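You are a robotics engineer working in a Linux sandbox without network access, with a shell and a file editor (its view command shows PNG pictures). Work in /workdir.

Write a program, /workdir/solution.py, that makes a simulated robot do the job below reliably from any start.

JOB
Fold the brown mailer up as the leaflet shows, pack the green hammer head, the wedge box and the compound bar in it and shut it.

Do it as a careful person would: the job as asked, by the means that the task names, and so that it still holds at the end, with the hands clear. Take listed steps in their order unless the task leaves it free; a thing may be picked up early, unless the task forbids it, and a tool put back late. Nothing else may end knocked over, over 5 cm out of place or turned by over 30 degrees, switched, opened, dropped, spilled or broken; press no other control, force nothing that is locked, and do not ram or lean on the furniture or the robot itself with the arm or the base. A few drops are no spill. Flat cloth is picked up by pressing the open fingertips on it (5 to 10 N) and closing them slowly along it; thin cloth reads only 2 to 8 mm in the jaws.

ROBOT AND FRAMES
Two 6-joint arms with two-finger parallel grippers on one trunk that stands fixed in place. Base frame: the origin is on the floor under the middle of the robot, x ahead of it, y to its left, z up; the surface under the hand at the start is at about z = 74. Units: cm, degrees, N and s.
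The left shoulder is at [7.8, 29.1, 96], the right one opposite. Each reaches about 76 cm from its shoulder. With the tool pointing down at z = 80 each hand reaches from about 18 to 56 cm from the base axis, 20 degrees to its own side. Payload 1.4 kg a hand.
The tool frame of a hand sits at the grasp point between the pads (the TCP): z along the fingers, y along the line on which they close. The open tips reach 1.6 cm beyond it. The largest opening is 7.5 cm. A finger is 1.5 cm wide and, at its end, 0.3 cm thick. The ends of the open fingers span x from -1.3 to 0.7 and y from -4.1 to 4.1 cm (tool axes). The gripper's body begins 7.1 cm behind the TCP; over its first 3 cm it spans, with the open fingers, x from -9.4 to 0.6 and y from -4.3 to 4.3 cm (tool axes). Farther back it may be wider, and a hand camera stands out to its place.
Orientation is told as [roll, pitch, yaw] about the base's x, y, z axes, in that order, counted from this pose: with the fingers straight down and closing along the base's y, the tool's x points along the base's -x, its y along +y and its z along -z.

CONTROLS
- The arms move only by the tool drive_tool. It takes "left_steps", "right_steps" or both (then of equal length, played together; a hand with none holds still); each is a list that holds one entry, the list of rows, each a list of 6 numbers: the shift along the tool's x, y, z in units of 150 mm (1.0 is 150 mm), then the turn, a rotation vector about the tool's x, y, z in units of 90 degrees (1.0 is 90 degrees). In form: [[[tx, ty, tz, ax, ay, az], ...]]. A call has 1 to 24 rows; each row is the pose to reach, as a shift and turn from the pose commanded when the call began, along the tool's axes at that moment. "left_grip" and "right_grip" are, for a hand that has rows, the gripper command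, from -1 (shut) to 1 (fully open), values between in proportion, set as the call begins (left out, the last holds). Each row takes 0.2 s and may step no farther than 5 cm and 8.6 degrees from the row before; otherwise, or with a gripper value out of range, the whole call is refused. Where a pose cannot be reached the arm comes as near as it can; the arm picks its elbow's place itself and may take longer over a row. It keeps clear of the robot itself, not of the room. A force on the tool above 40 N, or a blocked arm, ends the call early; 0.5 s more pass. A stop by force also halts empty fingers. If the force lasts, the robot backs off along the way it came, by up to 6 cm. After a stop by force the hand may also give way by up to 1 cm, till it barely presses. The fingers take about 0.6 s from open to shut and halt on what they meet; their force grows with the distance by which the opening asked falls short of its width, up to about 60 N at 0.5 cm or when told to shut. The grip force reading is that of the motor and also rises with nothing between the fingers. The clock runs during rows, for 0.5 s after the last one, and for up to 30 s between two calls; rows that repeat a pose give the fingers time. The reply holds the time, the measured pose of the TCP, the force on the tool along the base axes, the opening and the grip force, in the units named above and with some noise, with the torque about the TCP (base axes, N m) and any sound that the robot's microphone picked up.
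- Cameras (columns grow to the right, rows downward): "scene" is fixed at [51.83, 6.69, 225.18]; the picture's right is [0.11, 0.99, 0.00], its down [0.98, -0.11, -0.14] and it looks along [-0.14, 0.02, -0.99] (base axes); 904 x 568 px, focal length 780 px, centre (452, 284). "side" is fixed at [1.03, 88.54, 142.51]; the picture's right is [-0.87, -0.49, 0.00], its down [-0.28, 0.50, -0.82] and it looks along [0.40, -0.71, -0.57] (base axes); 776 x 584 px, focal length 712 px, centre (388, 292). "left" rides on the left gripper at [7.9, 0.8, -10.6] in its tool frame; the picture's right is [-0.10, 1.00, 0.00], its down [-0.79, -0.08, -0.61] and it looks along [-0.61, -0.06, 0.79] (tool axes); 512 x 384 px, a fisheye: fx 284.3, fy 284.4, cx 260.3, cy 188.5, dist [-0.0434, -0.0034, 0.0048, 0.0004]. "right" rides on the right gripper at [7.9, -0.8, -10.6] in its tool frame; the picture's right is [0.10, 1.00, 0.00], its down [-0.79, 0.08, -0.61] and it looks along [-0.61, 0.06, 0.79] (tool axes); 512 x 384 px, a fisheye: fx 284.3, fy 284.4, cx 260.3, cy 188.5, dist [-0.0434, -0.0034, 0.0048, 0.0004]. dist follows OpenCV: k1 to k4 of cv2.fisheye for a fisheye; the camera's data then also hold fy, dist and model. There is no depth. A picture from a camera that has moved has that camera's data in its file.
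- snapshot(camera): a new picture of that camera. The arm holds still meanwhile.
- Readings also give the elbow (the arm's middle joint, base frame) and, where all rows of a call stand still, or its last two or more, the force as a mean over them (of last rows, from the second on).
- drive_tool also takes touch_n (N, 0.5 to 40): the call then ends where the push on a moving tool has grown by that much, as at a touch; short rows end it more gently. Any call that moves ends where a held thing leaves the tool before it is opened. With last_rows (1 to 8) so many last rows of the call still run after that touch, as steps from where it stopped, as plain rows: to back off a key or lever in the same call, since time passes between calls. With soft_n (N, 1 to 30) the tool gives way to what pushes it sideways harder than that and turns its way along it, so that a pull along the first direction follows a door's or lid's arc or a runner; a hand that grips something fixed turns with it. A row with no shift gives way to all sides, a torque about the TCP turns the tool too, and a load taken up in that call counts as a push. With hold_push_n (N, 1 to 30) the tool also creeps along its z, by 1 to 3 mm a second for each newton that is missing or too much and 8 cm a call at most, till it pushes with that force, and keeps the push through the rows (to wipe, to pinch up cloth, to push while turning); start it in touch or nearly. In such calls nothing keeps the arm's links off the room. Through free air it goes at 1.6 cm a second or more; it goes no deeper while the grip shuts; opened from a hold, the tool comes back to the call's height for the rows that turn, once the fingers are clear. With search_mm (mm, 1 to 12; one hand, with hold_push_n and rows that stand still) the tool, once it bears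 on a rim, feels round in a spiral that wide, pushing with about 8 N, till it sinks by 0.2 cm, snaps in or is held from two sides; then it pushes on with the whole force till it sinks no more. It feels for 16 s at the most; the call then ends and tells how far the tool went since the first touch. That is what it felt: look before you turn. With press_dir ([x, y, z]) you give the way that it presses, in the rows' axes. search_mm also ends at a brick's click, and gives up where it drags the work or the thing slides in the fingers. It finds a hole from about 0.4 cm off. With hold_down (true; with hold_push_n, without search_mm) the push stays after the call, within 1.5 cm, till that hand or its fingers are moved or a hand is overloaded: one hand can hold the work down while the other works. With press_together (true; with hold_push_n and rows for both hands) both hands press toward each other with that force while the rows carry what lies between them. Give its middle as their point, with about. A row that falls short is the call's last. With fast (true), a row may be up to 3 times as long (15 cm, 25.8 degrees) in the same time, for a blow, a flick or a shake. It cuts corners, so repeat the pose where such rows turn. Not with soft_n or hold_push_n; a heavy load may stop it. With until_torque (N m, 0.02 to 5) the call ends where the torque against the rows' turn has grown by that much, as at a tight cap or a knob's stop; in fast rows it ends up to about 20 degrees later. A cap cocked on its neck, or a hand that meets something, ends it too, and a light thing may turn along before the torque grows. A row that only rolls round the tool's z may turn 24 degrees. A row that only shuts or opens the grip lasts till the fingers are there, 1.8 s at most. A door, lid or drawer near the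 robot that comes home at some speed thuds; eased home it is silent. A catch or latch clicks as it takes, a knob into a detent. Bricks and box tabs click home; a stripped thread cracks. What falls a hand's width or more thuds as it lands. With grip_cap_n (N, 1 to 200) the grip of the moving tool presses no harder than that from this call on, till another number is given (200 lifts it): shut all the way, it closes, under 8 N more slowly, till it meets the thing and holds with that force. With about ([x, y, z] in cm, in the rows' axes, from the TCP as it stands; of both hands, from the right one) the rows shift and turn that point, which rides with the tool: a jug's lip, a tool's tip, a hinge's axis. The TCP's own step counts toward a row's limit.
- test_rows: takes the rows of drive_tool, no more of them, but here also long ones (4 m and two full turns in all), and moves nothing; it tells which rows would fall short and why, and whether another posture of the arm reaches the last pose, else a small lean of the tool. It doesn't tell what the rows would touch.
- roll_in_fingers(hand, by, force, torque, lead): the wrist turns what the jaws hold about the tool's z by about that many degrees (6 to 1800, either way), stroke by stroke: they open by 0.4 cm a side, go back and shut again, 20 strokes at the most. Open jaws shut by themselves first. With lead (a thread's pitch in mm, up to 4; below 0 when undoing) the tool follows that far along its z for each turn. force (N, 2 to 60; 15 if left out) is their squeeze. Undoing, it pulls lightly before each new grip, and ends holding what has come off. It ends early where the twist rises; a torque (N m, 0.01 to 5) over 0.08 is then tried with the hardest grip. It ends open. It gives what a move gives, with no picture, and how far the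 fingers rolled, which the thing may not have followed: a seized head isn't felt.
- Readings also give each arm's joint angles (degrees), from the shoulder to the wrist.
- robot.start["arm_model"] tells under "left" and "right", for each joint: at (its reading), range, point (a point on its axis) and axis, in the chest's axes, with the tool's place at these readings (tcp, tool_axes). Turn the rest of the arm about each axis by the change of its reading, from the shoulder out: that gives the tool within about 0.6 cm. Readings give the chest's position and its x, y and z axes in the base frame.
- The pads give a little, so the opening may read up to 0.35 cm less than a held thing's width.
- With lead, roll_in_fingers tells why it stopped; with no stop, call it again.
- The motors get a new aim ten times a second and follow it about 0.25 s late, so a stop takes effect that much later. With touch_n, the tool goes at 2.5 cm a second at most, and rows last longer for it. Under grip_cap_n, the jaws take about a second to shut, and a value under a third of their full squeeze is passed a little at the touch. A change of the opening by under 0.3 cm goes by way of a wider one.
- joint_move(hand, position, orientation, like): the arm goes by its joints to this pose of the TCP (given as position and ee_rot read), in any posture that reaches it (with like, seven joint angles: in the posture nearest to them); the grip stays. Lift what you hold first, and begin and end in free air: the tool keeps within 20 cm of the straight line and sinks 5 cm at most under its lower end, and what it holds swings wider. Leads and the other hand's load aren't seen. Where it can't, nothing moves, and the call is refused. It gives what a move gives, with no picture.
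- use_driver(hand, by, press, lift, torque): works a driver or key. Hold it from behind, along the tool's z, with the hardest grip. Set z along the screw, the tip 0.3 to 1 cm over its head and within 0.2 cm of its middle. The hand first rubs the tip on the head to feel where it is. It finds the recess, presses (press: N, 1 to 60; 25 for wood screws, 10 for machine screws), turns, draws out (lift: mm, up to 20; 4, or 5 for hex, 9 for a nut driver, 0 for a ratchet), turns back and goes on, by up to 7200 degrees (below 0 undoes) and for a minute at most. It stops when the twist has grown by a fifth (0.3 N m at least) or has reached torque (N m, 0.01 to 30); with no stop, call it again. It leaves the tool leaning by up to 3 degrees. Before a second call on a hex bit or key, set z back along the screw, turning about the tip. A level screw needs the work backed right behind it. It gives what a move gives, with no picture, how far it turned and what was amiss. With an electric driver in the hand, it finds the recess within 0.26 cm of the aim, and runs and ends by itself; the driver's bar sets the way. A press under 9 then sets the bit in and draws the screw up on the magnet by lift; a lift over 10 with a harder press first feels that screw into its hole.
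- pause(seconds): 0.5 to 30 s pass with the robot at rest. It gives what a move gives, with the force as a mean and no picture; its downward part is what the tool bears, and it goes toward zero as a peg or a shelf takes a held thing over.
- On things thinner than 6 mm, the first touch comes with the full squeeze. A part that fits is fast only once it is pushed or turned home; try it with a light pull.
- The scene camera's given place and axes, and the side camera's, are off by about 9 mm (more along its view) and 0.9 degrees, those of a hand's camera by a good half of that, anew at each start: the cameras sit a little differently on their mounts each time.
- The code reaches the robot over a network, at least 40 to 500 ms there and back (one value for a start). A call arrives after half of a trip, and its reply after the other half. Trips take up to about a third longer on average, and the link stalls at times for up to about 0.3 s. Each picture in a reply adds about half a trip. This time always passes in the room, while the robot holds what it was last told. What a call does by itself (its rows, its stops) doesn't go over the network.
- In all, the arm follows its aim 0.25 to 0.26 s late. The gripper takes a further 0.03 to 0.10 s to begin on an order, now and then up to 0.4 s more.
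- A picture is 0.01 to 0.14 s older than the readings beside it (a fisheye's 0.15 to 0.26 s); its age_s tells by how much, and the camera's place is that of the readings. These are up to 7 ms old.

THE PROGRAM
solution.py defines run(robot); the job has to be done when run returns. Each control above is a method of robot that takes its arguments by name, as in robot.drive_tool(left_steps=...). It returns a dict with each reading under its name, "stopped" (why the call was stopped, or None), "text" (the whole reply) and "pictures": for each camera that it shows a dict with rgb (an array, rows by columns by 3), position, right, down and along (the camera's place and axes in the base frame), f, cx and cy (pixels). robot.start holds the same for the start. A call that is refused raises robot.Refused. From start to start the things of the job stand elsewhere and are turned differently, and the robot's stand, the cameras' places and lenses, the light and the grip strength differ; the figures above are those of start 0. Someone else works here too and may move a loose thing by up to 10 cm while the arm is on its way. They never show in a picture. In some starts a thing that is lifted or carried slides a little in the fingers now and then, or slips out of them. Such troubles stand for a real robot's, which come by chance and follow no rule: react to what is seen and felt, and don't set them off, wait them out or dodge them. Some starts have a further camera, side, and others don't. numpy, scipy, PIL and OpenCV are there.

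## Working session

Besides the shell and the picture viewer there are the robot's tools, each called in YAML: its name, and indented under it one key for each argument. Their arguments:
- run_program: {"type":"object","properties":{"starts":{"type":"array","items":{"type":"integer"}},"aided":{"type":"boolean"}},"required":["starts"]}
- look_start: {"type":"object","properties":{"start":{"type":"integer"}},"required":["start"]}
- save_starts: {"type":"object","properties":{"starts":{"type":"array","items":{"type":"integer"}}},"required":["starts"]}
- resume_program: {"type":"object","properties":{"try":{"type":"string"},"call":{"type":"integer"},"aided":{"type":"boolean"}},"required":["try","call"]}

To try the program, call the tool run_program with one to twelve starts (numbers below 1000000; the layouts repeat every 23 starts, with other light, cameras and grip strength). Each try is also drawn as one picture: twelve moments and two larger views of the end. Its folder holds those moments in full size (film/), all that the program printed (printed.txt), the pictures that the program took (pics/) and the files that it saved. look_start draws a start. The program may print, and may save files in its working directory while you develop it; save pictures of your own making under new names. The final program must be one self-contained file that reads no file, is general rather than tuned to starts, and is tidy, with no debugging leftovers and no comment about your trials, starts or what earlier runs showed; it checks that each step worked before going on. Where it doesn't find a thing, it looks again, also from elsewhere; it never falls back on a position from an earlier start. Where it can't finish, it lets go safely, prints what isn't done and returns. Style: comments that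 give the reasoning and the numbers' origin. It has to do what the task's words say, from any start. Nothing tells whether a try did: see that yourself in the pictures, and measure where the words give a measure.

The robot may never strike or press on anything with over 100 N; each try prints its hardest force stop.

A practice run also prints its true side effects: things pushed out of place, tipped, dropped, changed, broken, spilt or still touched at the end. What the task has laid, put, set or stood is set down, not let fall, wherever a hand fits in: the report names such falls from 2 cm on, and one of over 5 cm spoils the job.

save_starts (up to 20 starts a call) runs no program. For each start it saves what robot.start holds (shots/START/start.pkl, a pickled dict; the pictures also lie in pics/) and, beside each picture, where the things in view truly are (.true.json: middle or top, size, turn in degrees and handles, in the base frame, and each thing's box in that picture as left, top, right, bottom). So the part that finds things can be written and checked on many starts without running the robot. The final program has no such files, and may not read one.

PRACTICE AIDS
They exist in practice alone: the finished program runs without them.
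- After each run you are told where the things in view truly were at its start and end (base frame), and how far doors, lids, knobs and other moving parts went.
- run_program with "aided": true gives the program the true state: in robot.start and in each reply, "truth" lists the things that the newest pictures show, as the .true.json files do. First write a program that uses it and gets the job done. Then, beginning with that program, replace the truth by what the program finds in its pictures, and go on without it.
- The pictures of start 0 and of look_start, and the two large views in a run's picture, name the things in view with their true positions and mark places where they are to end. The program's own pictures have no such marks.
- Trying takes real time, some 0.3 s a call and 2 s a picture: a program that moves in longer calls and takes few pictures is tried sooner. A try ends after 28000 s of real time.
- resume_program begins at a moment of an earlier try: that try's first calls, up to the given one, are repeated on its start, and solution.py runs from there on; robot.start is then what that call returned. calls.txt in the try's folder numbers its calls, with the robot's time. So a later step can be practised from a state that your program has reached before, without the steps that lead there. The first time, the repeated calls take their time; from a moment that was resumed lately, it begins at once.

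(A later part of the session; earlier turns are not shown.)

run_program:
  starts: [0,1,3,4,9,10,11,12,19,21]
  aided: true

```text
start 0: the program ran to its end; ended at 161 s after 162 calls; force stops 0; side effects: none; picture: runs/050_start0/film.png
truly, at the start (base frame, cm): brown mailer middle [31.3, 12.7, 74.1], turned -129.0 degrees; green hammer head middle [29.9, 43.0, 75.1], turned 113.0 degrees; brown mailer inside top [31.7, 12.5, 74.3], turned -129.0 degrees; wedge box middle [34.5, -12.6, 74.9], turned -58.0 degrees; compound bar middle [36.4, -35.3, 74.9], turned -57.0 degrees; brown mailer right back ear middle [30.6, -3.1, 74.1], turned to 0.0 degrees (shut 90.0, open 0.0); brown mailer right wall top middle [20.4, -0.8, 74.1], turned to 0.0 degrees (shut 90.0, open 0.0); brown mailer right outer wall middle [22.7, 2.0, 74.1], turned to 0.0 degrees (shut 90.0, open 0.0); brown mailer right inner wall middle [18.1, -3.6, 74.1], turned to 0.0 degrees (shut 90.0, open 0.0); brown mailer right lid wing middle [38.7, -8.3, 74.1], turned to 0.0 degrees (shut 90.0, open 0.0); brown mailer front wall middle [24.0, 18.7, 74.1], turned to 0.0 degrees (shut 90.0, open 0.0); brown mailer back wall middle [38.8, 6.7, 74.1], turned to -0.0 degrees (shut 90.0, open 0.0); brown mailer right front ear middle [16.0, 8.7, 74.1], turned to -0.0 degrees (shut 90.0, open 0.0); brown mailer lid middle [46.0, 0.9, 74.1], turned to -0.0 degrees (shut 90.0, open 0.0); brown mailer left front ear middle [32.1, 28.5, 74.1], turned to -0.0 degrees (shut 90.0, open 0.0); brown mailer left outer wall middle [39.9, 23.4, 74.1], turned to 0.0 degrees (shut 90.0, open 0.0)
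truly, at the end (base frame, cm): brown mailer middle [37.3, -2.1, 74.2], turned -101.0 degrees; green hammer head middle [40.2, 46.1, 75.1], turned 116.0 degrees; brown mailer inside top [37.7, -2.1, 74.3], turned -101.0 degrees; wedge box middle [44.0, -44.7, 74.9], turned 155.0 degrees; compound bar middle [54.3, -44.3, 74.9], turned -17.0 degrees; brown mailer front wall middle [28.0, -0.3, 74.2], turned to 1.6 degrees (shut 90.0, open 0.0); brown mailer right front ear middle [25.8, -12.8, 74.2], turned to 0.1 degrees (shut 90.0, open 0.0); brown mailer right outer wall middle [34.8, -15.5, 74.2], turned to 0.1 degrees (shut 90.0, open 0.0); brown mailer right wall top middle [34.1, -19.1, 74.2], turned to -0.0 degrees (shut 90.0, open 0.0); brown mailer left front ear middle [30.5, 12.2, 74.2], turned to 0.1 degrees (shut 90.0, open 0.0); brown mailer right inner wall middle [33.4, -22.7, 74.2], turned to 0.0 degrees (shut 90.0, open 0.0); brown mailer back wall middle [46.7, -3.8, 74.2], turned to -0.1 degrees (shut 90.0, open 0.0); brown mailer left outer wall middle [39.9, 11.4, 74.2], turned to 0.1 degrees (shut 90.0, open 0.0); brown mailer right back ear middle [44.2, -16.3, 74.2], turned to 0.0 degrees (shut 90.0, open 0.0); brown mailer left wall top middle [40.6, 15.0, 74.2], turned to -0.0 degrees (shut 90.0, open 0.0); brown mailer left inner wall middle [41.2, 18.6, 74.2], turned to 0.0 degrees (shut 90.0, open 0.0)
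truly, parts that move: brown mailer right back ear turns from 90 (shut) to 0 (open) degrees: 0 at the start, 0 to 0 on the way, 0 at the end; brown mailer right wall top turns from 90 (shut) to 0 (open) degrees: 0 at the start, 0 to 0 on the way, -0 at the end; brown mailer right outer wall turns from 90 (shut) to 0 (open) degrees: 0 at the start, 0 to 0.2 on the way, 0.1 at the end; brown mailer right inner wall turns from 90 (shut) to 0 (open) degrees: 0 at the start, 0 to 0 on the way, 0 at the end; brown mailer right lid wing turns from 90 (shut) to 0 (open) degrees: 0 at the start, 0 to 0 on the way, 0 at the end; brown mailer front wall turns from 90 (shut) to 0 (open) degrees: 0 at the start, 0 to 12 on the way, 1.6 at the end; brown mailer back wall turns from 90 (shut) to 0 (open) degrees: -0 at the start, -0.1 to -0 on the way, -0.1 at the end; brown mailer right front ear turns from 90 (shut) to 0 (open) degrees: -0 at the start, -0 to 0.1 on the way, 0.1 at the end
FAIL Trouble('a pose was out of reach') [('job', 1418), ('fold', 1421), ('front_wall', 1056), ('go', 951), ('move', 322), ('call', 284)]

start 1: the program ran to its end; ended at 226 s after 200 calls; force stops 0; side effects: post box is still touched; picture: runs/050_start1/film.png
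truly, at the start (base frame, cm): brown mailer middle [46.7, -17.4, 74.1], turned -21.0 degrees; green hammer head middle [33.3, 12.6, 75.1], turned -33.0 degrees; brown mailer inside top [46.9, -17.0, 74.3], turned -21.0 degrees; wedge box middle [31.7, -34.7, 74.9], turned 81.0 degrees; compound bar middle [39.8, -48.7, 74.9], turned -13.0 degrees; brown mailer left inner wall middle [27.1, -10.0, 74.1], turned to 0.0 degrees (shut 90.0, open 0.0); brown mailer left wall top middle [30.4, -11.2, 74.1], turned to 0.0 degrees (shut 90.0, open 0.0); brown mailer left back ear middle [38.1, -4.1, 74.1], turned to 0.0 degrees (shut 90.0, open 0.0); brown mailer left outer wall middle [33.9, -12.5, 74.1], turned to 0.0 degrees (shut 90.0, open 0.0); brown mailer left lid wing middle [42.4, 4.5, 74.1], turned to 0.0 degrees (shut 90.0, open 0.0); brown mailer left front ear middle [31.5, -21.6, 74.1], turned to -0.0 degrees (shut 90.0, open 0.0); brown mailer back wall middle [50.1, -8.4, 74.1], turned to -0.0 degrees (shut 90.0, open 0.0); brown mailer front wall middle [43.4, -26.2, 74.1], turned to 0.0 degrees (shut 90.0, open 0.0); brown mailer lid middle [53.4, 0.3, 74.1], turned to -0.0 degrees (shut 90.0, open 0.0); brown mailer tuck flap middle [56.5, 8.7, 74.1], turned to -0.0 degrees (shut 90.0, open 0.0); brown mailer right front ear middle [55.4, -30.6, 74.1], turned to -0.0 degrees (shut 90.0, open 0.0)
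truly, at the end (base frame, cm): brown mailer middle [36.8, -3.0, 74.1], turned -95.0 degrees; green hammer head middle [39.2, 45.3, 75.1], turned 115.0 degrees; brown mailer inside top [37.2, -3.1, 74.3], turned -95.0 degrees; wedge box middle [52.8, -46.3, 74.9], turned -19.0 degrees; compound bar middle [39.8, -48.7, 74.9], turned -13.0 degrees; brown mailer front wall middle [27.4, -2.1, 74.8], turned to 11.3 degrees (shut 90.0, open 0.0); brown mailer left outer wall middle [38.1, 10.6, 74.2], turned to 0.1 degrees (shut 90.0, open 0.0); brown mailer right front ear middle [26.3, -14.8, 74.8], turned to 0.1 degrees (shut 90.0, open 0.0); brown mailer back wall middle [46.2, -3.9, 74.1], turned to 0.0 degrees (shut 90.0, open 0.0); brown mailer left back ear middle [47.3, 8.8, 74.2], turned to 0.2 degrees (shut 90.0, open 0.0); brown mailer left wall top middle [38.4, 14.3, 74.2], turned to -0.1 degrees (shut 90.0, open 0.0); brown mailer left front ear middle [28.7, 10.5, 74.8], turned to 0.0 degrees (shut 90.0, open 0.0); brown mailer right outer wall middle [35.4, -16.7, 74.2], turned to 0.2 degrees (shut 90.0, open 0.0); brown mailer left inner wall middle [38.8, 17.9, 74.2], turned to 0.1 degrees (shut 90.0, open 0.0); brown mailer right wall top middle [35.1, -20.3, 74.2], turned to -0.1 degrees (shut 90.0, open 0.0); brown mailer lid middle [55.5, -4.8, 74.2], turned to 0.0 degrees (shut 90.0, open 0.0)
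truly, parts that move: brown mailer left inner wall turns from 90 (shut) to 0 (open) degrees: 0 at the start, 0 to 0.2 on the way, 0.1 at the end; brown mailer left wall top turns from 90 (shut) to 0 (open) degrees: 0 at the start, -0.2 to 0 on the way, -0.1 at the end; brown mailer left back ear turns from 90 (shut) to 0 (open) degrees: 0 at the start, 0 to 0.2 on the way, 0.2 at the end; brown mailer left outer wall turns from 90 (shut) to 0 (open) degrees: 0 at the start, 0 to 0.2 on the way, 0.1 at the end; brown mailer left lid wing turns from 90 (shut) to 0 (open) degrees: 0 at the start, 0 to 0.1 on the way, 0.1 at the end; brown mailer left front ear turns from 90 (shut) to 0 (open) degrees: -0 at the start, -0 to -0 on the way, 0 at the end; brown mailer back wall turns from 90 (shut) to 0 (open) degrees: -0 at the start, -0.1 to -0 on the way, 0 at the end; brown mailer front wall turns from 90 (shut) to 0 (open) degrees: 0 at the start, 0 to 37 on the way, 11.3 at the end
FAIL Trouble('a pose was out of reach') [('job', 1418), ('fold', 1421), ('front_wall', 1060), ('go', 951), ('move', 322), ('call', 284)]

start 3: the program ran to its end; ended at 184 s after 142 calls; force stops 1, the hardest at 40 N; side effects: post box front is still touched; picture: runs/050_start3/film.png
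truly, at the start (base frame, cm): brown mailer middle [33.0, 6.6, 74.1], turned -100.0 degrees; green hammer head middle [24.3, 43.4, 75.1], turned -19.0 degrees; brown mailer inside top [33.4, 6.5, 74.3], turned -100.0 degrees; wedge box middle [27.6, -23.9, 74.9], turned 25.0 degrees; compound bar middle [45.8, -16.4, 74.9], turned 21.0 degrees; brown mailer left front ear middle [26.1, 20.8, 74.1], turned to -0.0 degrees (shut 90.0, open 0.0); brown mailer left outer wall middle [35.5, 20.1, 74.1], turned to 0.0 degrees (shut 90.0, open 0.0); brown mailer front wall middle [23.7, 8.3, 74.1], turned to 0.0 degrees (shut 90.0, open 0.0); brown mailer right outer wall middle [30.5, -6.9, 74.1], turned to 0.0 degrees (shut 90.0, open 0.0); brown mailer right front ear middle [21.5, -4.3, 74.1], turned to -0.0 degrees (shut 90.0, open 0.0); brown mailer right wall top middle [29.8, -10.5, 74.1], turned to 0.0 degrees (shut 90.0, open 0.0); brown mailer left wall top middle [36.1, 23.7, 74.1], turned to 0.0 degrees (shut 90.0, open 0.0); brown mailer right inner wall middle [29.2, -14.1, 74.1], turned to 0.0 degrees (shut 90.0, open 0.0); brown mailer left inner wall middle [36.8, 27.3, 74.1], turned to 0.0 degrees (shut 90.0, open 0.0); brown mailer left back ear middle [44.5, 17.4, 74.1], turned to 0.0 degrees (shut 90.0, open 0.0); brown mailer back wall middle [42.3, 4.9, 74.1], turned to -0.0 degrees (shut 90.0, open 0.0)
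truly, at the end (base frame, cm): brown mailer middle [37.3, -1.9, 74.2], turned -99.0 degrees; green hammer head middle [24.3, 43.4, 75.1], turned -19.0 degrees; brown mailer inside top [37.7, -1.9, 74.3], turned -99.0 degrees; wedge box middle [27.6, -27.1, 74.9], turned -12.0 degrees; compound bar middle [51.1, -42.3, 74.9], turned -16.0 degrees; brown mailer front wall middle [28.0, -0.4, 74.9], turned to 12.4 degrees (shut 90.0, open 0.0); brown mailer right front ear middle [26.1, -13.0, 74.8], turned to 0.0 degrees (shut 90.0, open 0.0); brown mailer right outer wall middle [35.1, -15.4, 74.2], turned to 0.2 degrees (shut 90.0, open 0.0); brown mailer right wall top middle [34.5, -19.0, 74.2], turned to -0.1 degrees (shut 90.0, open 0.0); brown mailer left front ear middle [30.1, 12.2, 74.8], turned to 0.0 degrees (shut 90.0, open 0.0); brown mailer right inner wall middle [33.9, -22.6, 74.2], turned to 0.0 degrees (shut 90.0, open 0.0); brown mailer back wall middle [46.7, -3.4, 74.2], turned to -0.0 degrees (shut 90.0, open 0.0); brown mailer left outer wall middle [39.4, 11.7, 74.2], turned to 0.0 degrees (shut 90.0, open 0.0); brown mailer right back ear middle [44.5, -15.9, 74.2], turned to 0.0 degrees (shut 90.0, open 0.0); brown mailer left wall top middle [40.0, 15.3, 74.2], turned to -0.1 degrees (shut 90.0, open 0.0); brown mailer left back ear middle [48.5, 9.2, 74.2], turned to 0.0 degrees (shut 90.0, open 0.0)
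truly, parts that move: brown mailer left front ear turns from 90 (shut) to 0 (open) degrees: -0 at the start, -0 to -0 on the way, 0 at the end; brown mailer left outer wall turns from 90 (shut) to 0 (open) degrees: 0 at the start, 0 to 0.1 on the way, 0 at the end; brown mailer front wall turns from 90 (shut) to 0 (open) degrees: 0 at the start, 0 to 33.3 on the way, 12.4 at the end; brown mailer right outer wall turns from 90 (shut) to 0 (open) degrees: 0 at the start, 0 to 0.2 on the way, 0.2 at the end; brown mailer right front ear turns from 90 (shut) to 0 (open) degrees: -0 at the start, -0 to -0 on the way, 0 at the end; brown mailer right wall top turns from 90 (shut) to 0 (open) degrees: 0 at the start, -0.1 to 0 on the way, -0.1 at the end; brown mailer left wall top turns from 90 (shut) to 0 (open) degrees: 0 at the start, -0.1 to 0 on the way, -0.1 at the end; brown mailer right inner wall turns from 90 (shut) to 0 (open) degrees: 0 at the start, 0 to 0.1 on the way, 0 at the end
FAIL Trouble('stopped in row 2 (right hand): the force on the tool passed its limit at 40 N (the readings are from after the stop); the commanded pose is now the measured one') [('job', 1418), ('fold', 1421), ('front_wall', 1054), ('nip', 1023), ('go', 951), ('move', 322), ('call', 284)]

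start 4: the program ran to its end; ended at 393 s after 367 calls; force stops 0; side effects: post box front is still touched; post box right side is still touched; post box right inner is still touched; picture: runs/050_start4/film.png
truly, at the start (base frame, cm): brown mailer middle [25.6, -7.2, 74.1], turned -104.0 degrees; green hammer head middle [42.4, 20.8, 75.1], turned -36.0 degrees; brown mailer inside top [26.0, -7.3, 74.3], turned -104.0 degrees; wedge box middle [30.0, -42.2, 74.9], turned 130.0 degrees; compound bar middle [48.1, -35.9, 74.9], turned -30.0 degrees; brown mailer left outer wall middle [29.0, 6.0, 74.1], turned to 0.0 degrees (shut 90.0, open 0.0); brown mailer left wall top middle [29.9, 9.6, 74.1], turned to 0.0 degrees (shut 90.0, open 0.0); brown mailer left front ear middle [19.7, 7.4, 74.1], turned to -0.0 degrees (shut 90.0, open 0.0); brown mailer left back ear middle [37.8, 2.8, 74.1], turned to 0.0 degrees (shut 90.0, open 0.0); brown mailer left inner wall middle [30.8, 13.1, 74.1], turned to 0.0 degrees (shut 90.0, open 0.0); brown mailer front wall middle [16.4, -4.9, 74.1], turned to 0.0 degrees (shut 90.0, open 0.0); brown mailer back wall middle [34.8, -9.6, 74.1], turned to -0.0 degrees (shut 90.0, open 0.0); brown mailer right lid wing middle [41.1, -23.2, 74.1], turned to 0.0 degrees (shut 90.0, open 0.0); brown mailer left lid wing middle [46.8, -0.5, 74.1], turned to 0.0 degrees (shut 90.0, open 0.0); brown mailer right back ear middle [31.6, -21.9, 74.1], turned to 0.0 degrees (shut 90.0, open 0.0); brown mailer right inner wall middle [20.4, -27.6, 74.1], turned to 0.0 degrees (shut 90.0, open 0.0)
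truly, at the end (base frame, cm): brown mailer middle [40.2, 0.8, 74.2], turned -90.0 degrees; green hammer head middle [40.3, 45.3, 75.1], turned -65.0 degrees; brown mailer inside top [40.6, 0.8, 74.3], turned -90.0 degrees; wedge box middle [40.3, -46.2, 74.9], turned 154.0 degrees; compound bar middle [46.5, -41.4, 74.9], turned -31.0 degrees; brown mailer right front ear middle [36.7, -9.2, 77.4], turned to 89.9 degrees (shut 90.0, open 0.0); brown mailer right outer wall middle [40.1, -9.5, 77.5], turned to 90.3 degrees (shut 90.0, open 0.0); brown mailer right inner wall middle [40.1, -8.9, 77.9], turned to 118.8 degrees (shut 90.0, open 0.0); brown mailer right wall top middle [40.1, -9.1, 81.0], turned to 60.9 degrees (shut 90.0, open 0.0); brown mailer left front ear middle [36.7, 11.4, 77.4], turned to 79.2 degrees (shut 90.0, open 0.0); brown mailer front wall middle [34.0, 0.9, 77.5], turned to 89.4 degrees (shut 90.0, open 0.0); brown mailer right back ear middle [44.0, -9.2, 77.7], turned to 89.9 degrees (shut 90.0, open 0.0); brown mailer left outer wall middle [40.2, 14.5, 74.2], turned to 0.0 degrees (shut 90.0, open 0.0); brown mailer left back ear middle [44.2, 11.5, 77.7], turned to 74.8 degrees (shut 90.0, open 0.0); brown mailer back wall middle [46.8, 0.8, 77.5], turned to 82.0 degrees (shut 90.0, open 0.0); brown mailer left wall top middle [40.2, 18.2, 74.2], turned to 0.6 degrees (shut 90.0, open 0.0)
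truly, parts that move: brown mailer left outer wall turns from 90 (shut) to 0 (open) degrees: 0 at the start, -0.1 to 3.7 on the way, 0 at the end; brown mailer left wall top turns from 90 (shut) to 0 (open) degrees: 0 at the start, -0.1 to 0.9 on the way, 0.6 at the end; brown mailer left front ear turns from 90 (shut) to 0 (open) degrees: -0 at the start, -0 to 150.3 on the way, 79.2 at the end; brown mailer left back ear turns from 90 (shut) to 0 (open) degrees: 0 at the start, -6.2 to 143.2 on the way, 74.8 at the end; brown mailer left inner wall turns from 90 (shut) to 0 (open) degrees: 0 at the start, 0 to 0.3 on the way, 0.2 at the end; brown mailer front wall turns from 90 (shut) to 0 (open) degrees: 0 at the start, 0 to 130.2 on the way, 89.4 at the end; brown mailer back wall turns from 90 (shut) to 0 (open) degrees: -0 at the start, -0.1 to 139.3 on the way, 82 at the end; brown mailer right lid wing turns from 90 (shut) to 0 (open) degrees: 0 at the start, 0 to 0.5 on the way, 0.3 at the end
FAIL TypeError("'dict' object is not callable") [('job', 1418), ('fold', 1431), ('sides', 1222), ('sides2', 1235), ('lock_side', 1185)]

start 9: the program ran to its end; ended at 309 s after 244 calls; force stops 1, the hardest at 40 N; side effects: post box is still touched; picture: runs/050_start9/film.png
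truly, at the start (base frame, cm): brown mailer middle [47.6, 5.2, 74.1], turned 4.0 degrees; green hammer head middle [49.3, 45.9, 75.1], turned -5.0 degrees; brown mailer inside top [47.6, 5.6, 74.3], turned 4.0 degrees; wedge box middle [44.2, -36.3, 74.9], turned 147.0 degrees; compound bar middle [34.7, -33.2, 74.9], turned 22.0 degrees; brown mailer left back ear middle [34.3, 13.7, 74.1], turned to 0.0 degrees (shut 90.0, open 0.0); brown mailer left wall top middle [30.3, 4.1, 74.1], turned to 0.0 degrees (shut 90.0, open 0.0); brown mailer left outer wall middle [33.9, 4.3, 74.1], turned to 0.0 degrees (shut 90.0, open 0.0); brown mailer left inner wall middle [26.6, 3.8, 74.1], turned to 0.0 degrees (shut 90.0, open 0.0); brown mailer left lid wing middle [34.6, 23.3, 74.1], turned to 0.0 degrees (shut 90.0, open 0.0); brown mailer back wall middle [47.0, 14.7, 74.1], turned to -0.0 degrees (shut 90.0, open 0.0); brown mailer left front ear middle [35.5, -5.0, 74.1], turned to -0.0 degrees (shut 90.0, open 0.0); brown mailer lid middle [46.3, 24.0, 74.1], turned to -0.0 degrees (shut 90.0, open 0.0); brown mailer front wall middle [48.3, -4.2, 74.1], turned to 0.0 degrees (shut 90.0, open 0.0); brown mailer tuck flap middle [45.7, 33.0, 74.1], turned to -0.0 degrees (shut 90.0, open 0.0); brown mailer right back ear middle [59.7, 15.5, 74.1], turned to 0.0 degrees (shut 90.0, open 0.0)
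truly, at the end (base frame, cm): brown mailer middle [36.7, -2.9, 74.1], turned -93.0 degrees; green hammer head middle [49.3, 45.9, 75.1], turned -5.0 degrees; brown mailer inside top [37.1, -3.0, 74.3], turned -93.0 degrees; wedge box middle [50.1, -38.1, 74.9], turned 155.0 degrees; compound bar middle [39.7, -45.4, 74.9], turned -25.0 degrees; brown mailer front wall middle [27.3, -2.4, 74.3], turned to 2.3 degrees (shut 90.0, open 0.0); brown mailer left outer wall middle [37.5, 10.7, 74.2], turned to 0.0 degrees (shut 90.0, open 0.0); brown mailer right front ear middle [26.7, -15.2, 74.3], turned to 0.1 degrees (shut 90.0, open 0.0); brown mailer back wall middle [46.2, -3.5, 74.1], turned to 0.0 degrees (shut 90.0, open 0.0); brown mailer left back ear middle [46.8, 9.3, 74.2], turned to 0.1 degrees (shut 90.0, open 0.0); brown mailer left wall top middle [37.7, 14.4, 74.2], turned to -0.1 degrees (shut 90.0, open 0.0); brown mailer left front ear middle [28.1, 10.3, 74.3], turned to 0.1 degrees (shut 90.0, open 0.0); brown mailer right outer wall middle [36.0, -16.6, 74.2], turned to 0.1 degrees (shut 90.0, open 0.0); brown mailer left inner wall middle [37.9, 18.0, 74.2], turned to 0.1 degrees (shut 90.0, open 0.0); brown mailer right wall top middle [35.8, -20.3, 74.2], turned to -0.1 degrees (shut 90.0, open 0.0); brown mailer lid middle [55.6, -4.0, 74.2], turned to 0.0 degrees (shut 90.0, open 0.0)
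truly, parts that move: brown mailer left back ear turns from 90 (shut) to 0 (open) degrees: 0 at the start, 0 to 0.1 on the way, 0.1 at the end; brown mailer left wall top turns from 90 (shut) to 0 (open) degrees: 0 at the start, -0.1 to 0 on the way, -0.1 at the end; brown mailer left outer wall turns from 90 (shut) to 0 (open) degrees: 0 at the start, 0 to 0.4 on the way, 0 at the end; brown mailer left inner wall turns from 90 (shut) to 0 (open) degrees: 0 at the start, 0 to 0.1 on the way, 0.1 at the end; brown mailer left lid wing turns from 90 (shut) to 0 (open) degrees: 0 at the start, 0 to 0.1 on the way, 0.1 at the end; brown mailer back wall turns from 90 (shut) to 0 (open) degrees: -0 at the start, -0.1 to -0 on the way, 0 at the end; brown mailer left front ear turns from 90 (shut) to 0 (open) degrees: -0 at the start, -0.1 to 0.1 on the way, 0.1 at the end; brown mailer lid turns from 90 (shut) to 0 (open) degrees: -0 at the start, -0 to -0 on the way, 0 at the end
FAIL Trouble('a pose was out of reach') [('job', 1418), ('fold', 1421), ('front_wall', 1060), ('go', 951), ('move', 322), ('call', 284)]

start 10: the program ran to its end; ended at 184 s after 164 calls; force stops 1, the hardest at 40 N; side effects: post box is still touched; picture: runs/050_start10/film.png
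truly, at the start (base frame, cm): brown mailer middle [45.4, -4.0, 74.1], turned -86.0 degrees; green hammer head middle [52.4, 30.5, 75.1], turned -176.0 degrees; brown mailer inside top [45.8, -4.0, 74.3], turned -86.0 degrees; wedge box middle [43.5, -36.4, 74.9], turned -125.0 degrees; compound bar middle [70.1, -34.7, 74.9], turned -15.0 degrees; brown mailer right front ear middle [37.0, -17.4, 74.1], turned to -0.0 degrees (shut 90.0, open 0.0); brown mailer right inner wall middle [47.0, -25.0, 74.1], turned to 0.0 degrees (shut 90.0, open 0.0); brown mailer right wall top middle [46.7, -21.4, 74.1], turned to 0.0 degrees (shut 90.0, open 0.0); brown mailer right outer wall middle [46.5, -17.7, 74.1], turned to 0.0 degrees (shut 90.0, open 0.0); brown mailer front wall middle [36.0, -4.7, 74.1], turned to 0.0 degrees (shut 90.0, open 0.0); brown mailer right back ear middle [55.7, -16.0, 74.1], turned to 0.0 degrees (shut 90.0, open 0.0); brown mailer back wall middle [54.9, -3.3, 74.1], turned to -0.0 degrees (shut 90.0, open 0.0); brown mailer right lid wing middle [65.2, -14.3, 74.1], turned to 0.0 degrees (shut 90.0, open 0.0); brown mailer left inner wall middle [43.9, 16.9, 74.1], turned to 0.0 degrees (shut 90.0, open 0.0); brown mailer left front ear middle [35.1, 8.0, 74.1], turned to -0.0 degrees (shut 90.0, open 0.0); brown mailer left wall top middle [44.1, 13.3, 74.1], turned to 0.0 degrees (shut 90.0, open 0.0)
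truly, at the end (base frame, cm): brown mailer middle [43.5, -3.4, 74.1], turned -93.0 degrees; green hammer head middle [39.5, 45.6, 75.1], turned 116.0 degrees; brown mailer inside top [43.9, -3.4, 74.3], turned -93.0 degrees; wedge box middle [39.6, -45.5, 74.9], turned 155.0 degrees; compound bar middle [50.7, -45.3, 74.9], turned -18.0 degrees; brown mailer front wall middle [34.1, -2.9, 74.8], turned to 11.3 degrees (shut 90.0, open 0.0); brown mailer right front ear middle [33.6, -15.7, 74.8], turned to 0.1 degrees (shut 90.0, open 0.0); brown mailer left outer wall middle [44.2, 10.3, 74.2], turned to 0.2 degrees (shut 90.0, open 0.0); brown mailer back wall middle [53.0, -3.8, 74.1], turned to 0.0 degrees (shut 90.0, open 0.0); brown mailer left back ear middle [53.5, 8.9, 74.2], turned to 0.0 degrees (shut 90.0, open 0.0); brown mailer left wall top middle [44.4, 14.0, 74.2], turned to -0.1 degrees (shut 90.0, open 0.0); brown mailer left front ear middle [34.8, 9.8, 74.8], turned to 0.0 degrees (shut 90.0, open 0.0); brown mailer right outer wall middle [42.9, -17.1, 74.2], turned to 0.1 degrees (shut 90.0, open 0.0); brown mailer left inner wall middle [44.5, 17.6, 74.2], turned to 0.0 degrees (shut 90.0, open 0.0); brown mailer right wall top middle [42.7, -20.8, 74.2], turned to -0.1 degrees (shut 90.0, open 0.0); brown mailer lid middle [62.4, -4.3, 74.1], turned to -0.0 degrees (shut 90.0, open 0.0)
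truly, parts that move: brown mailer right front ear turns from 90 (shut) to 0 (open) degrees: -0 at the start, -0 to 0.1 on the way, 0.1 at the end; brown mailer right inner wall turns from 90 (shut) to 0 (open) degrees: 0 at the start, 0 to 0.1 on the way, 0.1 at the end; brown mailer right wall top turns from 90 (shut) to 0 (open) degrees: 0 at the start, -0.1 to 0 on the way, -0.1 at the end; brown mailer right outer wall turns from 90 (shut) to 0 (open) degrees: 0 at the start, 0 to 0.2 on the way, 0.1 at the end; brown mailer front wall turns from 90 (shut) to 0 (open) degrees: 0 at the start, 0 to 32.5 on the way, 11.3 at the end; brown mailer right back ear turns from 90 (shut) to 0 (open) degrees: 0 at the start, 0 to 0.2 on the way, 0.2 at the end; brown mailer back wall turns from 90 (shut) to 0 (open) degrees: -0 at the start, -0.1 to -0 on the way, 0 at the end; brown mailer right lid wing turns from 90 (shut) to 0 (open) degrees: 0 at the start, 0 to 0 on the way, 0 at the end
FAIL Trouble('stopped in row 4 (left hand): the force on the tool passed its limit at 40 N (the readings are from after the stop); the commanded pose is now the measured one') [('job', 1418), ('fold', 1421), ('front_wall', 1063), ('move', 322), ('call', 284)]

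start 11: the program ran to its end; ended at 457 s after 342 calls; force stops 0; side effects: post box front is still touched; post box right side is still touched; post box right inner is still touched; picture: runs/050_start11/film.png
truly, at the start (base frame, cm): brown mailer middle [40.1, -2.9, 74.1], turned -60.0 degrees; green hammer head middle [54.1, 44.7, 75.1], turned -176.0 degrees; brown mailer inside top [40.4, -2.7, 74.3], turned -60.0 degrees; wedge box middle [33.2, -22.1, 74.9], turned -35.0 degrees; compound bar middle [62.1, -19.1, 74.9], turned 109.0 degrees; brown mailer left outer wall middle [33.2, 8.9, 74.1], turned to 0.0 degrees (shut 90.0, open 0.0); brown mailer left wall top middle [31.4, 12.1, 74.1], turned to 0.0 degrees (shut 90.0, open 0.0); brown mailer right front ear middle [38.4, -18.6, 74.1], turned to -0.0 degrees (shut 90.0, open 0.0); brown mailer left inner wall middle [29.5, 15.3, 74.1], turned to 0.0 degrees (shut 90.0, open 0.0); brown mailer left front ear middle [25.6, 3.4, 74.1], turned to -0.0 degrees (shut 90.0, open 0.0); brown mailer left back ear middle [41.8, 12.8, 74.1], turned to 0.0 degrees (shut 90.0, open 0.0); brown mailer front wall middle [31.9, -7.7, 74.1], turned to 0.0 degrees (shut 90.0, open 0.0); brown mailer right outer wall middle [47.0, -14.8, 74.1], turned to 0.0 degrees (shut 90.0, open 0.0); brown mailer right wall top middle [48.8, -17.9, 74.1], turned to 0.0 degrees (shut 90.0, open 0.0); brown mailer right inner wall middle [50.6, -21.1, 74.1], turned to 0.0 degrees (shut 90.0, open 0.0); brown mailer back wall middle [48.3, 1.9, 74.1], turned to -0.0 degrees (shut 90.0, open 0.0)
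truly, at the end (base frame, cm): brown mailer middle [40.5, 0.3, 74.2], turned -90.0 degrees; green hammer head middle [54.1, 44.7, 75.1], turned -176.0 degrees; brown mailer inside top [40.9, 0.3, 74.3], turned -90.0 degrees; wedge box middle [40.6, -46.8, 74.9], turned -28.0 degrees; compound bar middle [52.0, -46.8, 74.9], turned 160.0 degrees; brown mailer right front ear middle [37.0, -9.7, 77.4], turned to 89.5 degrees (shut 90.0, open 0.0); brown mailer right outer wall middle [40.4, -10.0, 77.5], turned to 89.7 degrees (shut 90.0, open 0.0); brown mailer right inner wall middle [40.4, -9.4, 77.7], turned to 99.2 degrees (shut 90.0, open 0.0); brown mailer right wall top middle [40.4, -9.7, 80.9], turned to 81.2 degrees (shut 90.0, open 0.0); brown mailer left front ear middle [37.1, 10.8, 77.4], turned to 81.3 degrees (shut 90.0, open 0.0); brown mailer front wall middle [34.3, 0.4, 77.5], turned to 89.5 degrees (shut 90.0, open 0.0); brown mailer left outer wall middle [40.6, 14.0, 74.2], turned to 0.7 degrees (shut 90.0, open 0.0); brown mailer right back ear middle [49.7, -12.5, 74.2], turned to 0.5 degrees (shut 90.0, open 0.0); brown mailer left wall top middle [40.6, 17.7, 74.2], turned to 0.6 degrees (shut 90.0, open 0.0); brown mailer back wall middle [50.0, 0.3, 74.2], turned to 0.1 degrees (shut 90.0, open 0.0); brown mailer left inner wall middle [40.6, 21.3, 74.3], turned to 0.3 degrees (shut 90.0, open 0.0)
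truly, parts that move: brown mailer left outer wall turns from 90 (shut) to 0 (open) degrees: 0 at the start, -0.1 to 1.9 on the way, 0.7 at the end; brown mailer left wall top turns from 90 (shut) to 0 (open) degrees: 0 at the start, -0.1 to 0.8 on the way, 0.6 at the end; brown mailer right front ear turns from 90 (shut) to 0 (open) degrees: -0 at the start, -0 to 150.7 on the way, 89.5 at the end; brown mailer left inner wall turns from 90 (shut) to 0 (open) degrees: 0 at the start, 0 to 0.4 on the way, 0.3 at the end; brown mailer left front ear turns from 90 (shut) to 0 (open) degrees: -0 at the start, -0 to 150.9 on the way, 81.3 at the end; brown mailer left back ear turns from 90 (shut) to 0 (open) degrees: 0 at the start, 0 to 1.8 on the way, 1.3 at the end; brown mailer front wall turns from 90 (shut) to 0 (open) degrees: 0 at the start, 0 to 131.1 on the way, 89.5 at the end; brown mailer right outer wall turns from 90 (shut) to 0 (open) degrees: 0 at the start, -0.1 to 90.7 on the way, 89.7 at the end
FAIL TypeError("'dict' object is not callable") [('job', 1418), ('fold', 1431), ('sides', 1222), ('sides2', 1235), ('lock_side', 1185)]

start 12: the program ran to its end; ended at 177 s after 160 calls; force stops 0; side effects: post box right front ear is still touched; post box flap is still touched; picture: runs/050_start12/film.png
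truly, at the start (base frame, cm): brown mailer middle [36.8, 13.2, 74.1], turned 79.0 degrees; green hammer head middle [41.1, 40.8, 75.1], turned -73.0 degrees; brown mailer inside top [36.4, 13.3, 74.3], turned 79.0 degrees; wedge box middle [52.0, -25.3, 74.9], turned 179.0 degrees; compound bar middle [39.1, -31.3, 74.9], turned 20.0 degrees; brown mailer left inner wall middle [32.7, -7.4, 74.1], turned to 0.0 degrees (shut 90.0, open 0.0); brown mailer left wall top middle [33.4, -3.9, 74.1], turned to 0.0 degrees (shut 90.0, open 0.0); brown mailer right back ear middle [30.0, 27.5, 74.1], turned to 0.0 degrees (shut 90.0, open 0.0); brown mailer left outer wall middle [34.1, -0.2, 74.1], turned to 0.0 degrees (shut 90.0, open 0.0); brown mailer back wall middle [27.4, 15.0, 74.1], turned to -0.0 degrees (shut 90.0, open 0.0); brown mailer right outer wall middle [39.4, 26.7, 74.1], turned to 0.0 degrees (shut 90.0, open 0.0); brown mailer right wall top middle [40.1, 30.3, 74.1], turned to 0.0 degrees (shut 90.0, open 0.0); brown mailer left back ear middle [25.1, 2.5, 74.1], turned to 0.0 degrees (shut 90.0, open 0.0); brown mailer left front ear middle [43.5, -1.1, 74.1], turned to -0.0 degrees (shut 90.0, open 0.0); brown mailer right lid wing middle [20.4, 28.3, 74.1], turned to 0.0 degrees (shut 90.0, open 0.0); brown mailer right inner wall middle [40.8, 33.8, 74.1], turned to 0.0 degrees (shut 90.0, open 0.0)
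truly, at the end (base frame, cm): brown mailer middle [34.5, 0.0, 74.2], turned -43.0 degrees; green hammer head middle [39.9, 45.9, 75.1], turned -65.0 degrees; brown mailer inside top [34.8, 0.3, 74.3], turned -43.0 degrees; wedge box middle [41.4, -46.2, 74.9], turned 154.0 degrees; compound bar middle [51.9, -45.3, 74.9], turned -19.0 degrees; brown mailer right front ear middle [37.5, -15.6, 74.1], turned to -0.0 degrees (shut 90.0, open 0.0); brown mailer tuck flap middle [53.3, 20.4, 74.1], turned to 0.0 degrees (shut 90.0, open 0.0); brown mailer lid middle [47.3, 13.8, 74.2], turned to -0.0 degrees (shut 90.0, open 0.0); brown mailer right outer wall middle [44.6, -9.3, 74.2], turned to 0.0 degrees (shut 90.0, open 0.0); brown mailer left lid wing middle [38.7, 21.8, 74.2], turned to 0.1 degrees (shut 90.0, open 0.0); brown mailer right wall top middle [47.3, -11.8, 74.2], turned to -0.0 degrees (shut 90.0, open 0.0); brown mailer front wall middle [28.1, -7.0, 74.1], turned to 0.0 degrees (shut 90.0, open 0.0); brown mailer right inner wall middle [50.0, -14.3, 74.2], turned to 0.1 degrees (shut 90.0, open 0.0); brown mailer back wall middle [40.9, 7.0, 74.2], turned to -0.0 degrees (shut 90.0, open 0.0); brown mailer right lid wing middle [55.9, 6.0, 74.2], turned to 0.1 degrees (shut 90.0, open 0.0); brown mailer right back ear middle [50.2, -1.8, 74.2], turned to 0.1 degrees (shut 90.0, open 0.0)
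truly, parts that move: brown mailer left inner wall turns from 90 (shut) to 0 (open) degrees: 0 at the start, 0 to 0 on the way, -0 at the end; brown mailer left wall top turns from 90 (shut) to 0 (open) degrees: 0 at the start, 0 to 0.3 on the way, 0.2 at the end; brown mailer right back ear turns from 90 (shut) to 0 (open) degrees: 0 at the start, 0 to 0.1 on the way, 0.1 at the end; brown mailer left outer wall turns from 90 (shut) to 0 (open) degrees: 0 at the start, 0 to 0 on the way, 0 at the end; brown mailer back wall turns from 90 (shut) to 0 (open) degrees: -0 at the start, -0 to -0 on the way, -0 at the end; brown mailer right outer wall turns from 90 (shut) to 0 (open) degrees: 0 at the start, 0 to 0 on the way, 0 at the end; brown mailer right wall top turns from 90 (shut) to 0 (open) degrees: 0 at the start, -0.1 to 0 on the way, -0 at the end; brown mailer left back ear turns from 90 (shut) to 0 (open) degrees: 0 at the start, 0 to 0.1 on the way, 0.1 at the end
FAIL Trouble('the left hand does not reach [64.1 -1.1 75.3]') [('job', 1416), ('lay_out', 930), ('stroke', 905), ('move', 304), ('between', 294), ('read', 229)]

start 19: the program ran to its end; ended at 218 s after 180 calls; force stops 1, the hardest at 40 N; side effects: none; picture: runs/050_start19/film.png
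truly, at the start (base frame, cm): brown mailer middle [42.3, 14.7, 74.1], turned -99.0 degrees; green hammer head middle [51.3, 56.0, 75.1], turned -101.0 degrees; brown mailer inside top [42.6, 14.6, 74.3], turned -99.0 degrees; wedge box middle [46.0, -28.4, 74.9], turned -73.0 degrees; compound bar middle [35.8, -15.5, 74.9], turned -172.0 degrees; brown mailer front wall middle [32.9, 16.1, 74.1], turned to 0.0 degrees (shut 90.0, open 0.0); brown mailer right front ear middle [31.1, 3.5, 74.1], turned to -0.0 degrees (shut 90.0, open 0.0); brown mailer left front ear middle [34.9, 28.7, 74.1], turned to -0.0 degrees (shut 90.0, open 0.0); brown mailer right inner wall middle [39.1, -6.1, 74.1], turned to 0.0 degrees (shut 90.0, open 0.0); brown mailer right wall top middle [39.7, -2.5, 74.1], turned to 0.0 degrees (shut 90.0, open 0.0); brown mailer left outer wall middle [44.3, 28.2, 74.1], turned to 0.0 degrees (shut 90.0, open 0.0); brown mailer right outer wall middle [40.2, 1.1, 74.1], turned to 0.0 degrees (shut 90.0, open 0.0); brown mailer left wall top middle [44.9, 31.9, 74.1], turned to 0.0 degrees (shut 90.0, open 0.0); brown mailer left inner wall middle [45.4, 35.5, 74.1], turned to 0.0 degrees (shut 90.0, open 0.0); brown mailer back wall middle [51.7, 13.3, 74.1], turned to -0.0 degrees (shut 90.0, open 0.0); brown mailer left back ear middle [53.4, 25.9, 74.1], turned to 0.0 degrees (shut 90.0, open 0.0)
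truly, at the end (base frame, cm): brown mailer middle [38.0, -2.0, 74.1], turned -97.0 degrees; green hammer head middle [51.3, 56.0, 75.1], turned -101.0 degrees; brown mailer inside top [38.4, -2.0, 74.3], turned -97.0 degrees; wedge box middle [41.1, -46.9, 74.9], turned -27.0 degrees; compound bar middle [51.3, -46.2, 74.9], turned 161.0 degrees; brown mailer front wall middle [28.6, -0.8, 74.2], turned to 0.1 degrees (shut 90.0, open 0.0); brown mailer right front ear middle [27.1, -13.5, 74.2], turned to 0.1 degrees (shut 90.0, open 0.0); brown mailer left outer wall middle [39.7, 11.6, 74.2], turned to 0.0 degrees (shut 90.0, open 0.0); brown mailer back wall middle [47.4, -3.2, 74.1], turned to -0.0 degrees (shut 90.0, open 0.0); brown mailer left back ear middle [48.9, 9.5, 74.2], turned to 0.0 degrees (shut 90.0, open 0.0); brown mailer left wall top middle [40.2, 15.3, 74.2], turned to -0.1 degrees (shut 90.0, open 0.0); brown mailer left front ear middle [30.3, 11.8, 74.2], turned to 0.0 degrees (shut 90.0, open 0.0); brown mailer right outer wall middle [36.3, -15.6, 74.2], turned to 0.1 degrees (shut 90.0, open 0.0); brown mailer left inner wall middle [40.6, 18.9, 74.2], turned to 0.1 degrees (shut 90.0, open 0.0); brown mailer right wall top middle [35.8, -19.2, 74.2], turned to -0.1 degrees (shut 90.0, open 0.0); brown mailer lid middle [56.7, -4.3, 74.2], turned to 0.0 degrees (shut 90.0, open 0.0)
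truly, parts that move: brown mailer front wall turns from 90 (shut) to 0 (open) degrees: 0 at the start, 0 to 12.3 on the way, 0.1 at the end; brown mailer right front ear turns from 90 (shut) to 0 (open) degrees: -0 at the start, -0 to 0.1 on the way, 0.1 at the end; brown mailer left front ear turns from 90 (shut) to 0 (open) degrees: -0 at the start, -0 to -0 on the way, 0 at the end; brown mailer right inner wall turns from 90 (shut) to 0 (open) degrees: 0 at the start, 0 to 0.1 on the way, 0.1 at the end; brown mailer right wall top turns from 90 (shut) to 0 (open) degrees: 0 at the start, -0.1 to 0 on the way, -0.1 at the end; brown mailer left outer wall turns from 90 (shut) to 0 (open) degrees: 0 at the start, 0 to 0.2 on the way, 0 at the end; brown mailer right outer wall turns from 90 (shut) to 0 (open) degrees: 0 at the start, -0.1 to 0.3 on the way, 0.1 at the end; brown mailer left wall top turns from 90 (shut) to 0 (open) degrees: 0 at the start, -0.1 to 0.4 on the way, -0.1 at the end
FAIL Trouble('stopped in row 9 (right hand): the force on the tool passed its limit at 40 N (the readings are from after the stop); the commanded pose is now the measured one') [('job', 1418), ('fold', 1421), ('front_wall', 1060), ('go', 951), ('move', 322), ('call', 284)]

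start 21: the program ran to its end; ended at 213 s after 181 calls; force stops 0; side effects: none; picture: runs/050_start21/film.png
truly, at the start (base frame, cm): brown mailer middle [47.2, -12.1, 74.1], turned 21.0 degrees; green hammer head middle [53.4, 37.0, 75.1], turned -87.0 degrees; brown mailer inside top [47.0, -11.7, 74.3], turned 21.0 degrees; wedge box middle [38.0, -47.9, 74.9], turned 176.0 degrees; compound bar middle [46.5, -30.5, 74.9], turned 64.0 degrees; brown mailer left lid wing middle [29.5, 1.4, 74.1], turned to 0.0 degrees (shut 90.0, open 0.0); brown mailer left back ear middle [31.9, -7.9, 74.1], turned to 0.0 degrees (shut 90.0, open 0.0); brown mailer left wall top middle [30.9, -18.3, 74.1], turned to 0.0 degrees (shut 90.0, open 0.0); brown mailer left outer wall middle [34.4, -17.0, 74.1], turned to 0.0 degrees (shut 90.0, open 0.0); brown mailer lid middle [40.4, 5.5, 74.1], turned to -0.0 degrees (shut 90.0, open 0.0); brown mailer left inner wall middle [27.6, -19.6, 74.1], turned to 0.0 degrees (shut 90.0, open 0.0); brown mailer left front ear middle [38.6, -25.4, 74.1], turned to -0.0 degrees (shut 90.0, open 0.0); brown mailer tuck flap middle [37.2, 13.9, 74.1], turned to -0.0 degrees (shut 90.0, open 0.0); brown mailer back wall middle [43.8, -3.2, 74.1], turned to -0.0 degrees (shut 90.0, open 0.0); brown mailer front wall middle [50.6, -20.9, 74.1], turned to 0.0 degrees (shut 90.0, open 0.0); brown mailer right lid wing middle [51.3, 9.8, 74.1], turned to 0.0 degrees (shut 90.0, open 0.0)
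truly, at the end (base frame, cm): brown mailer middle [36.2, -3.3, 74.2], turned -95.0 degrees; green hammer head middle [39.5, 45.2, 75.1], turned -66.0 degrees; brown mailer inside top [36.6, -3.4, 74.3], turned -95.0 degrees; wedge box middle [38.0, -47.9, 74.9], turned 176.0 degrees; compound bar middle [48.8, -45.6, 74.9], turned -20.0 degrees; brown mailer front wall middle [26.8, -2.4, 74.5], turned to 5.8 degrees (shut 90.0, open 0.0); brown mailer right front ear middle [25.7, -15.1, 74.5], turned to 0.2 degrees (shut 90.0, open 0.0); brown mailer right outer wall middle [34.9, -17.0, 74.2], turned to 0.2 degrees (shut 90.0, open 0.0); brown mailer right wall top middle [34.6, -20.6, 74.2], turned to -0.1 degrees (shut 90.0, open 0.0); brown mailer left front ear middle [28.1, 10.2, 74.5], turned to 0.1 degrees (shut 90.0, open 0.0); brown mailer right inner wall middle [34.2, -24.2, 74.2], turned to -0.0 degrees (shut 90.0, open 0.0); brown mailer back wall middle [45.7, -4.2, 74.2], turned to -0.0 degrees (shut 90.0, open 0.0); brown mailer left outer wall middle [37.5, 10.3, 74.2], turned to 0.1 degrees (shut 90.0, open 0.0); brown mailer right back ear middle [44.3, -16.9, 74.2], turned to 0.1 degrees (shut 90.0, open 0.0); brown mailer left wall top middle [37.8, 14.0, 74.2], turned to -0.1 degrees (shut 90.0, open 0.0); brown mailer left inner wall middle [38.1, 17.6, 74.2], turned to 0.1 degrees (shut 90.0, open 0.0)
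truly, parts that move: brown mailer left lid wing turns from 90 (shut) to 0 (open) degrees: 0 at the start, 0 to 0.1 on the way, 0.1 at the end; brown mailer left back ear turns from 90 (shut) to 0 (open) degrees: 0 at the start, 0 to 0.2 on the way, 0.2 at the end; brown mailer left wall top turns from 90 (shut) to 0 (open) degrees: 0 at the start, -0.1 to 0 on the way, -0.1 at the end; brown mailer left outer wall turns from 90 (shut) to 0 (open) degrees: 0 at the start, 0 to 0.2 on the way, 0.1 at the end; brown mailer lid turns from 90 (shut) to 0 (open) degrees: -0 at the start, -0 to -0 on the way, 0 at the end; brown mailer left inner wall turns from 90 (shut) to 0 (open) degrees: 0 at the start, 0 to 0.1 on the way, 0.1 at the end; brown mailer left front ear turns from 90 (shut) to 0 (open) degrees: -0 at the start, -0 to 0.1 on the way, 0.1 at the end; brown mailer tuck flap turns from 90 (shut) to 0 (open) degrees: -0 at the start, -0 to 0.1 on the way, 0.1 at the end
FAIL Trouble('a pose was out of reach') [('job', 1418), ('fold', 1421), ('front_wall', 1056), ('go', 951), ('move', 322), ('call', 284)]
```

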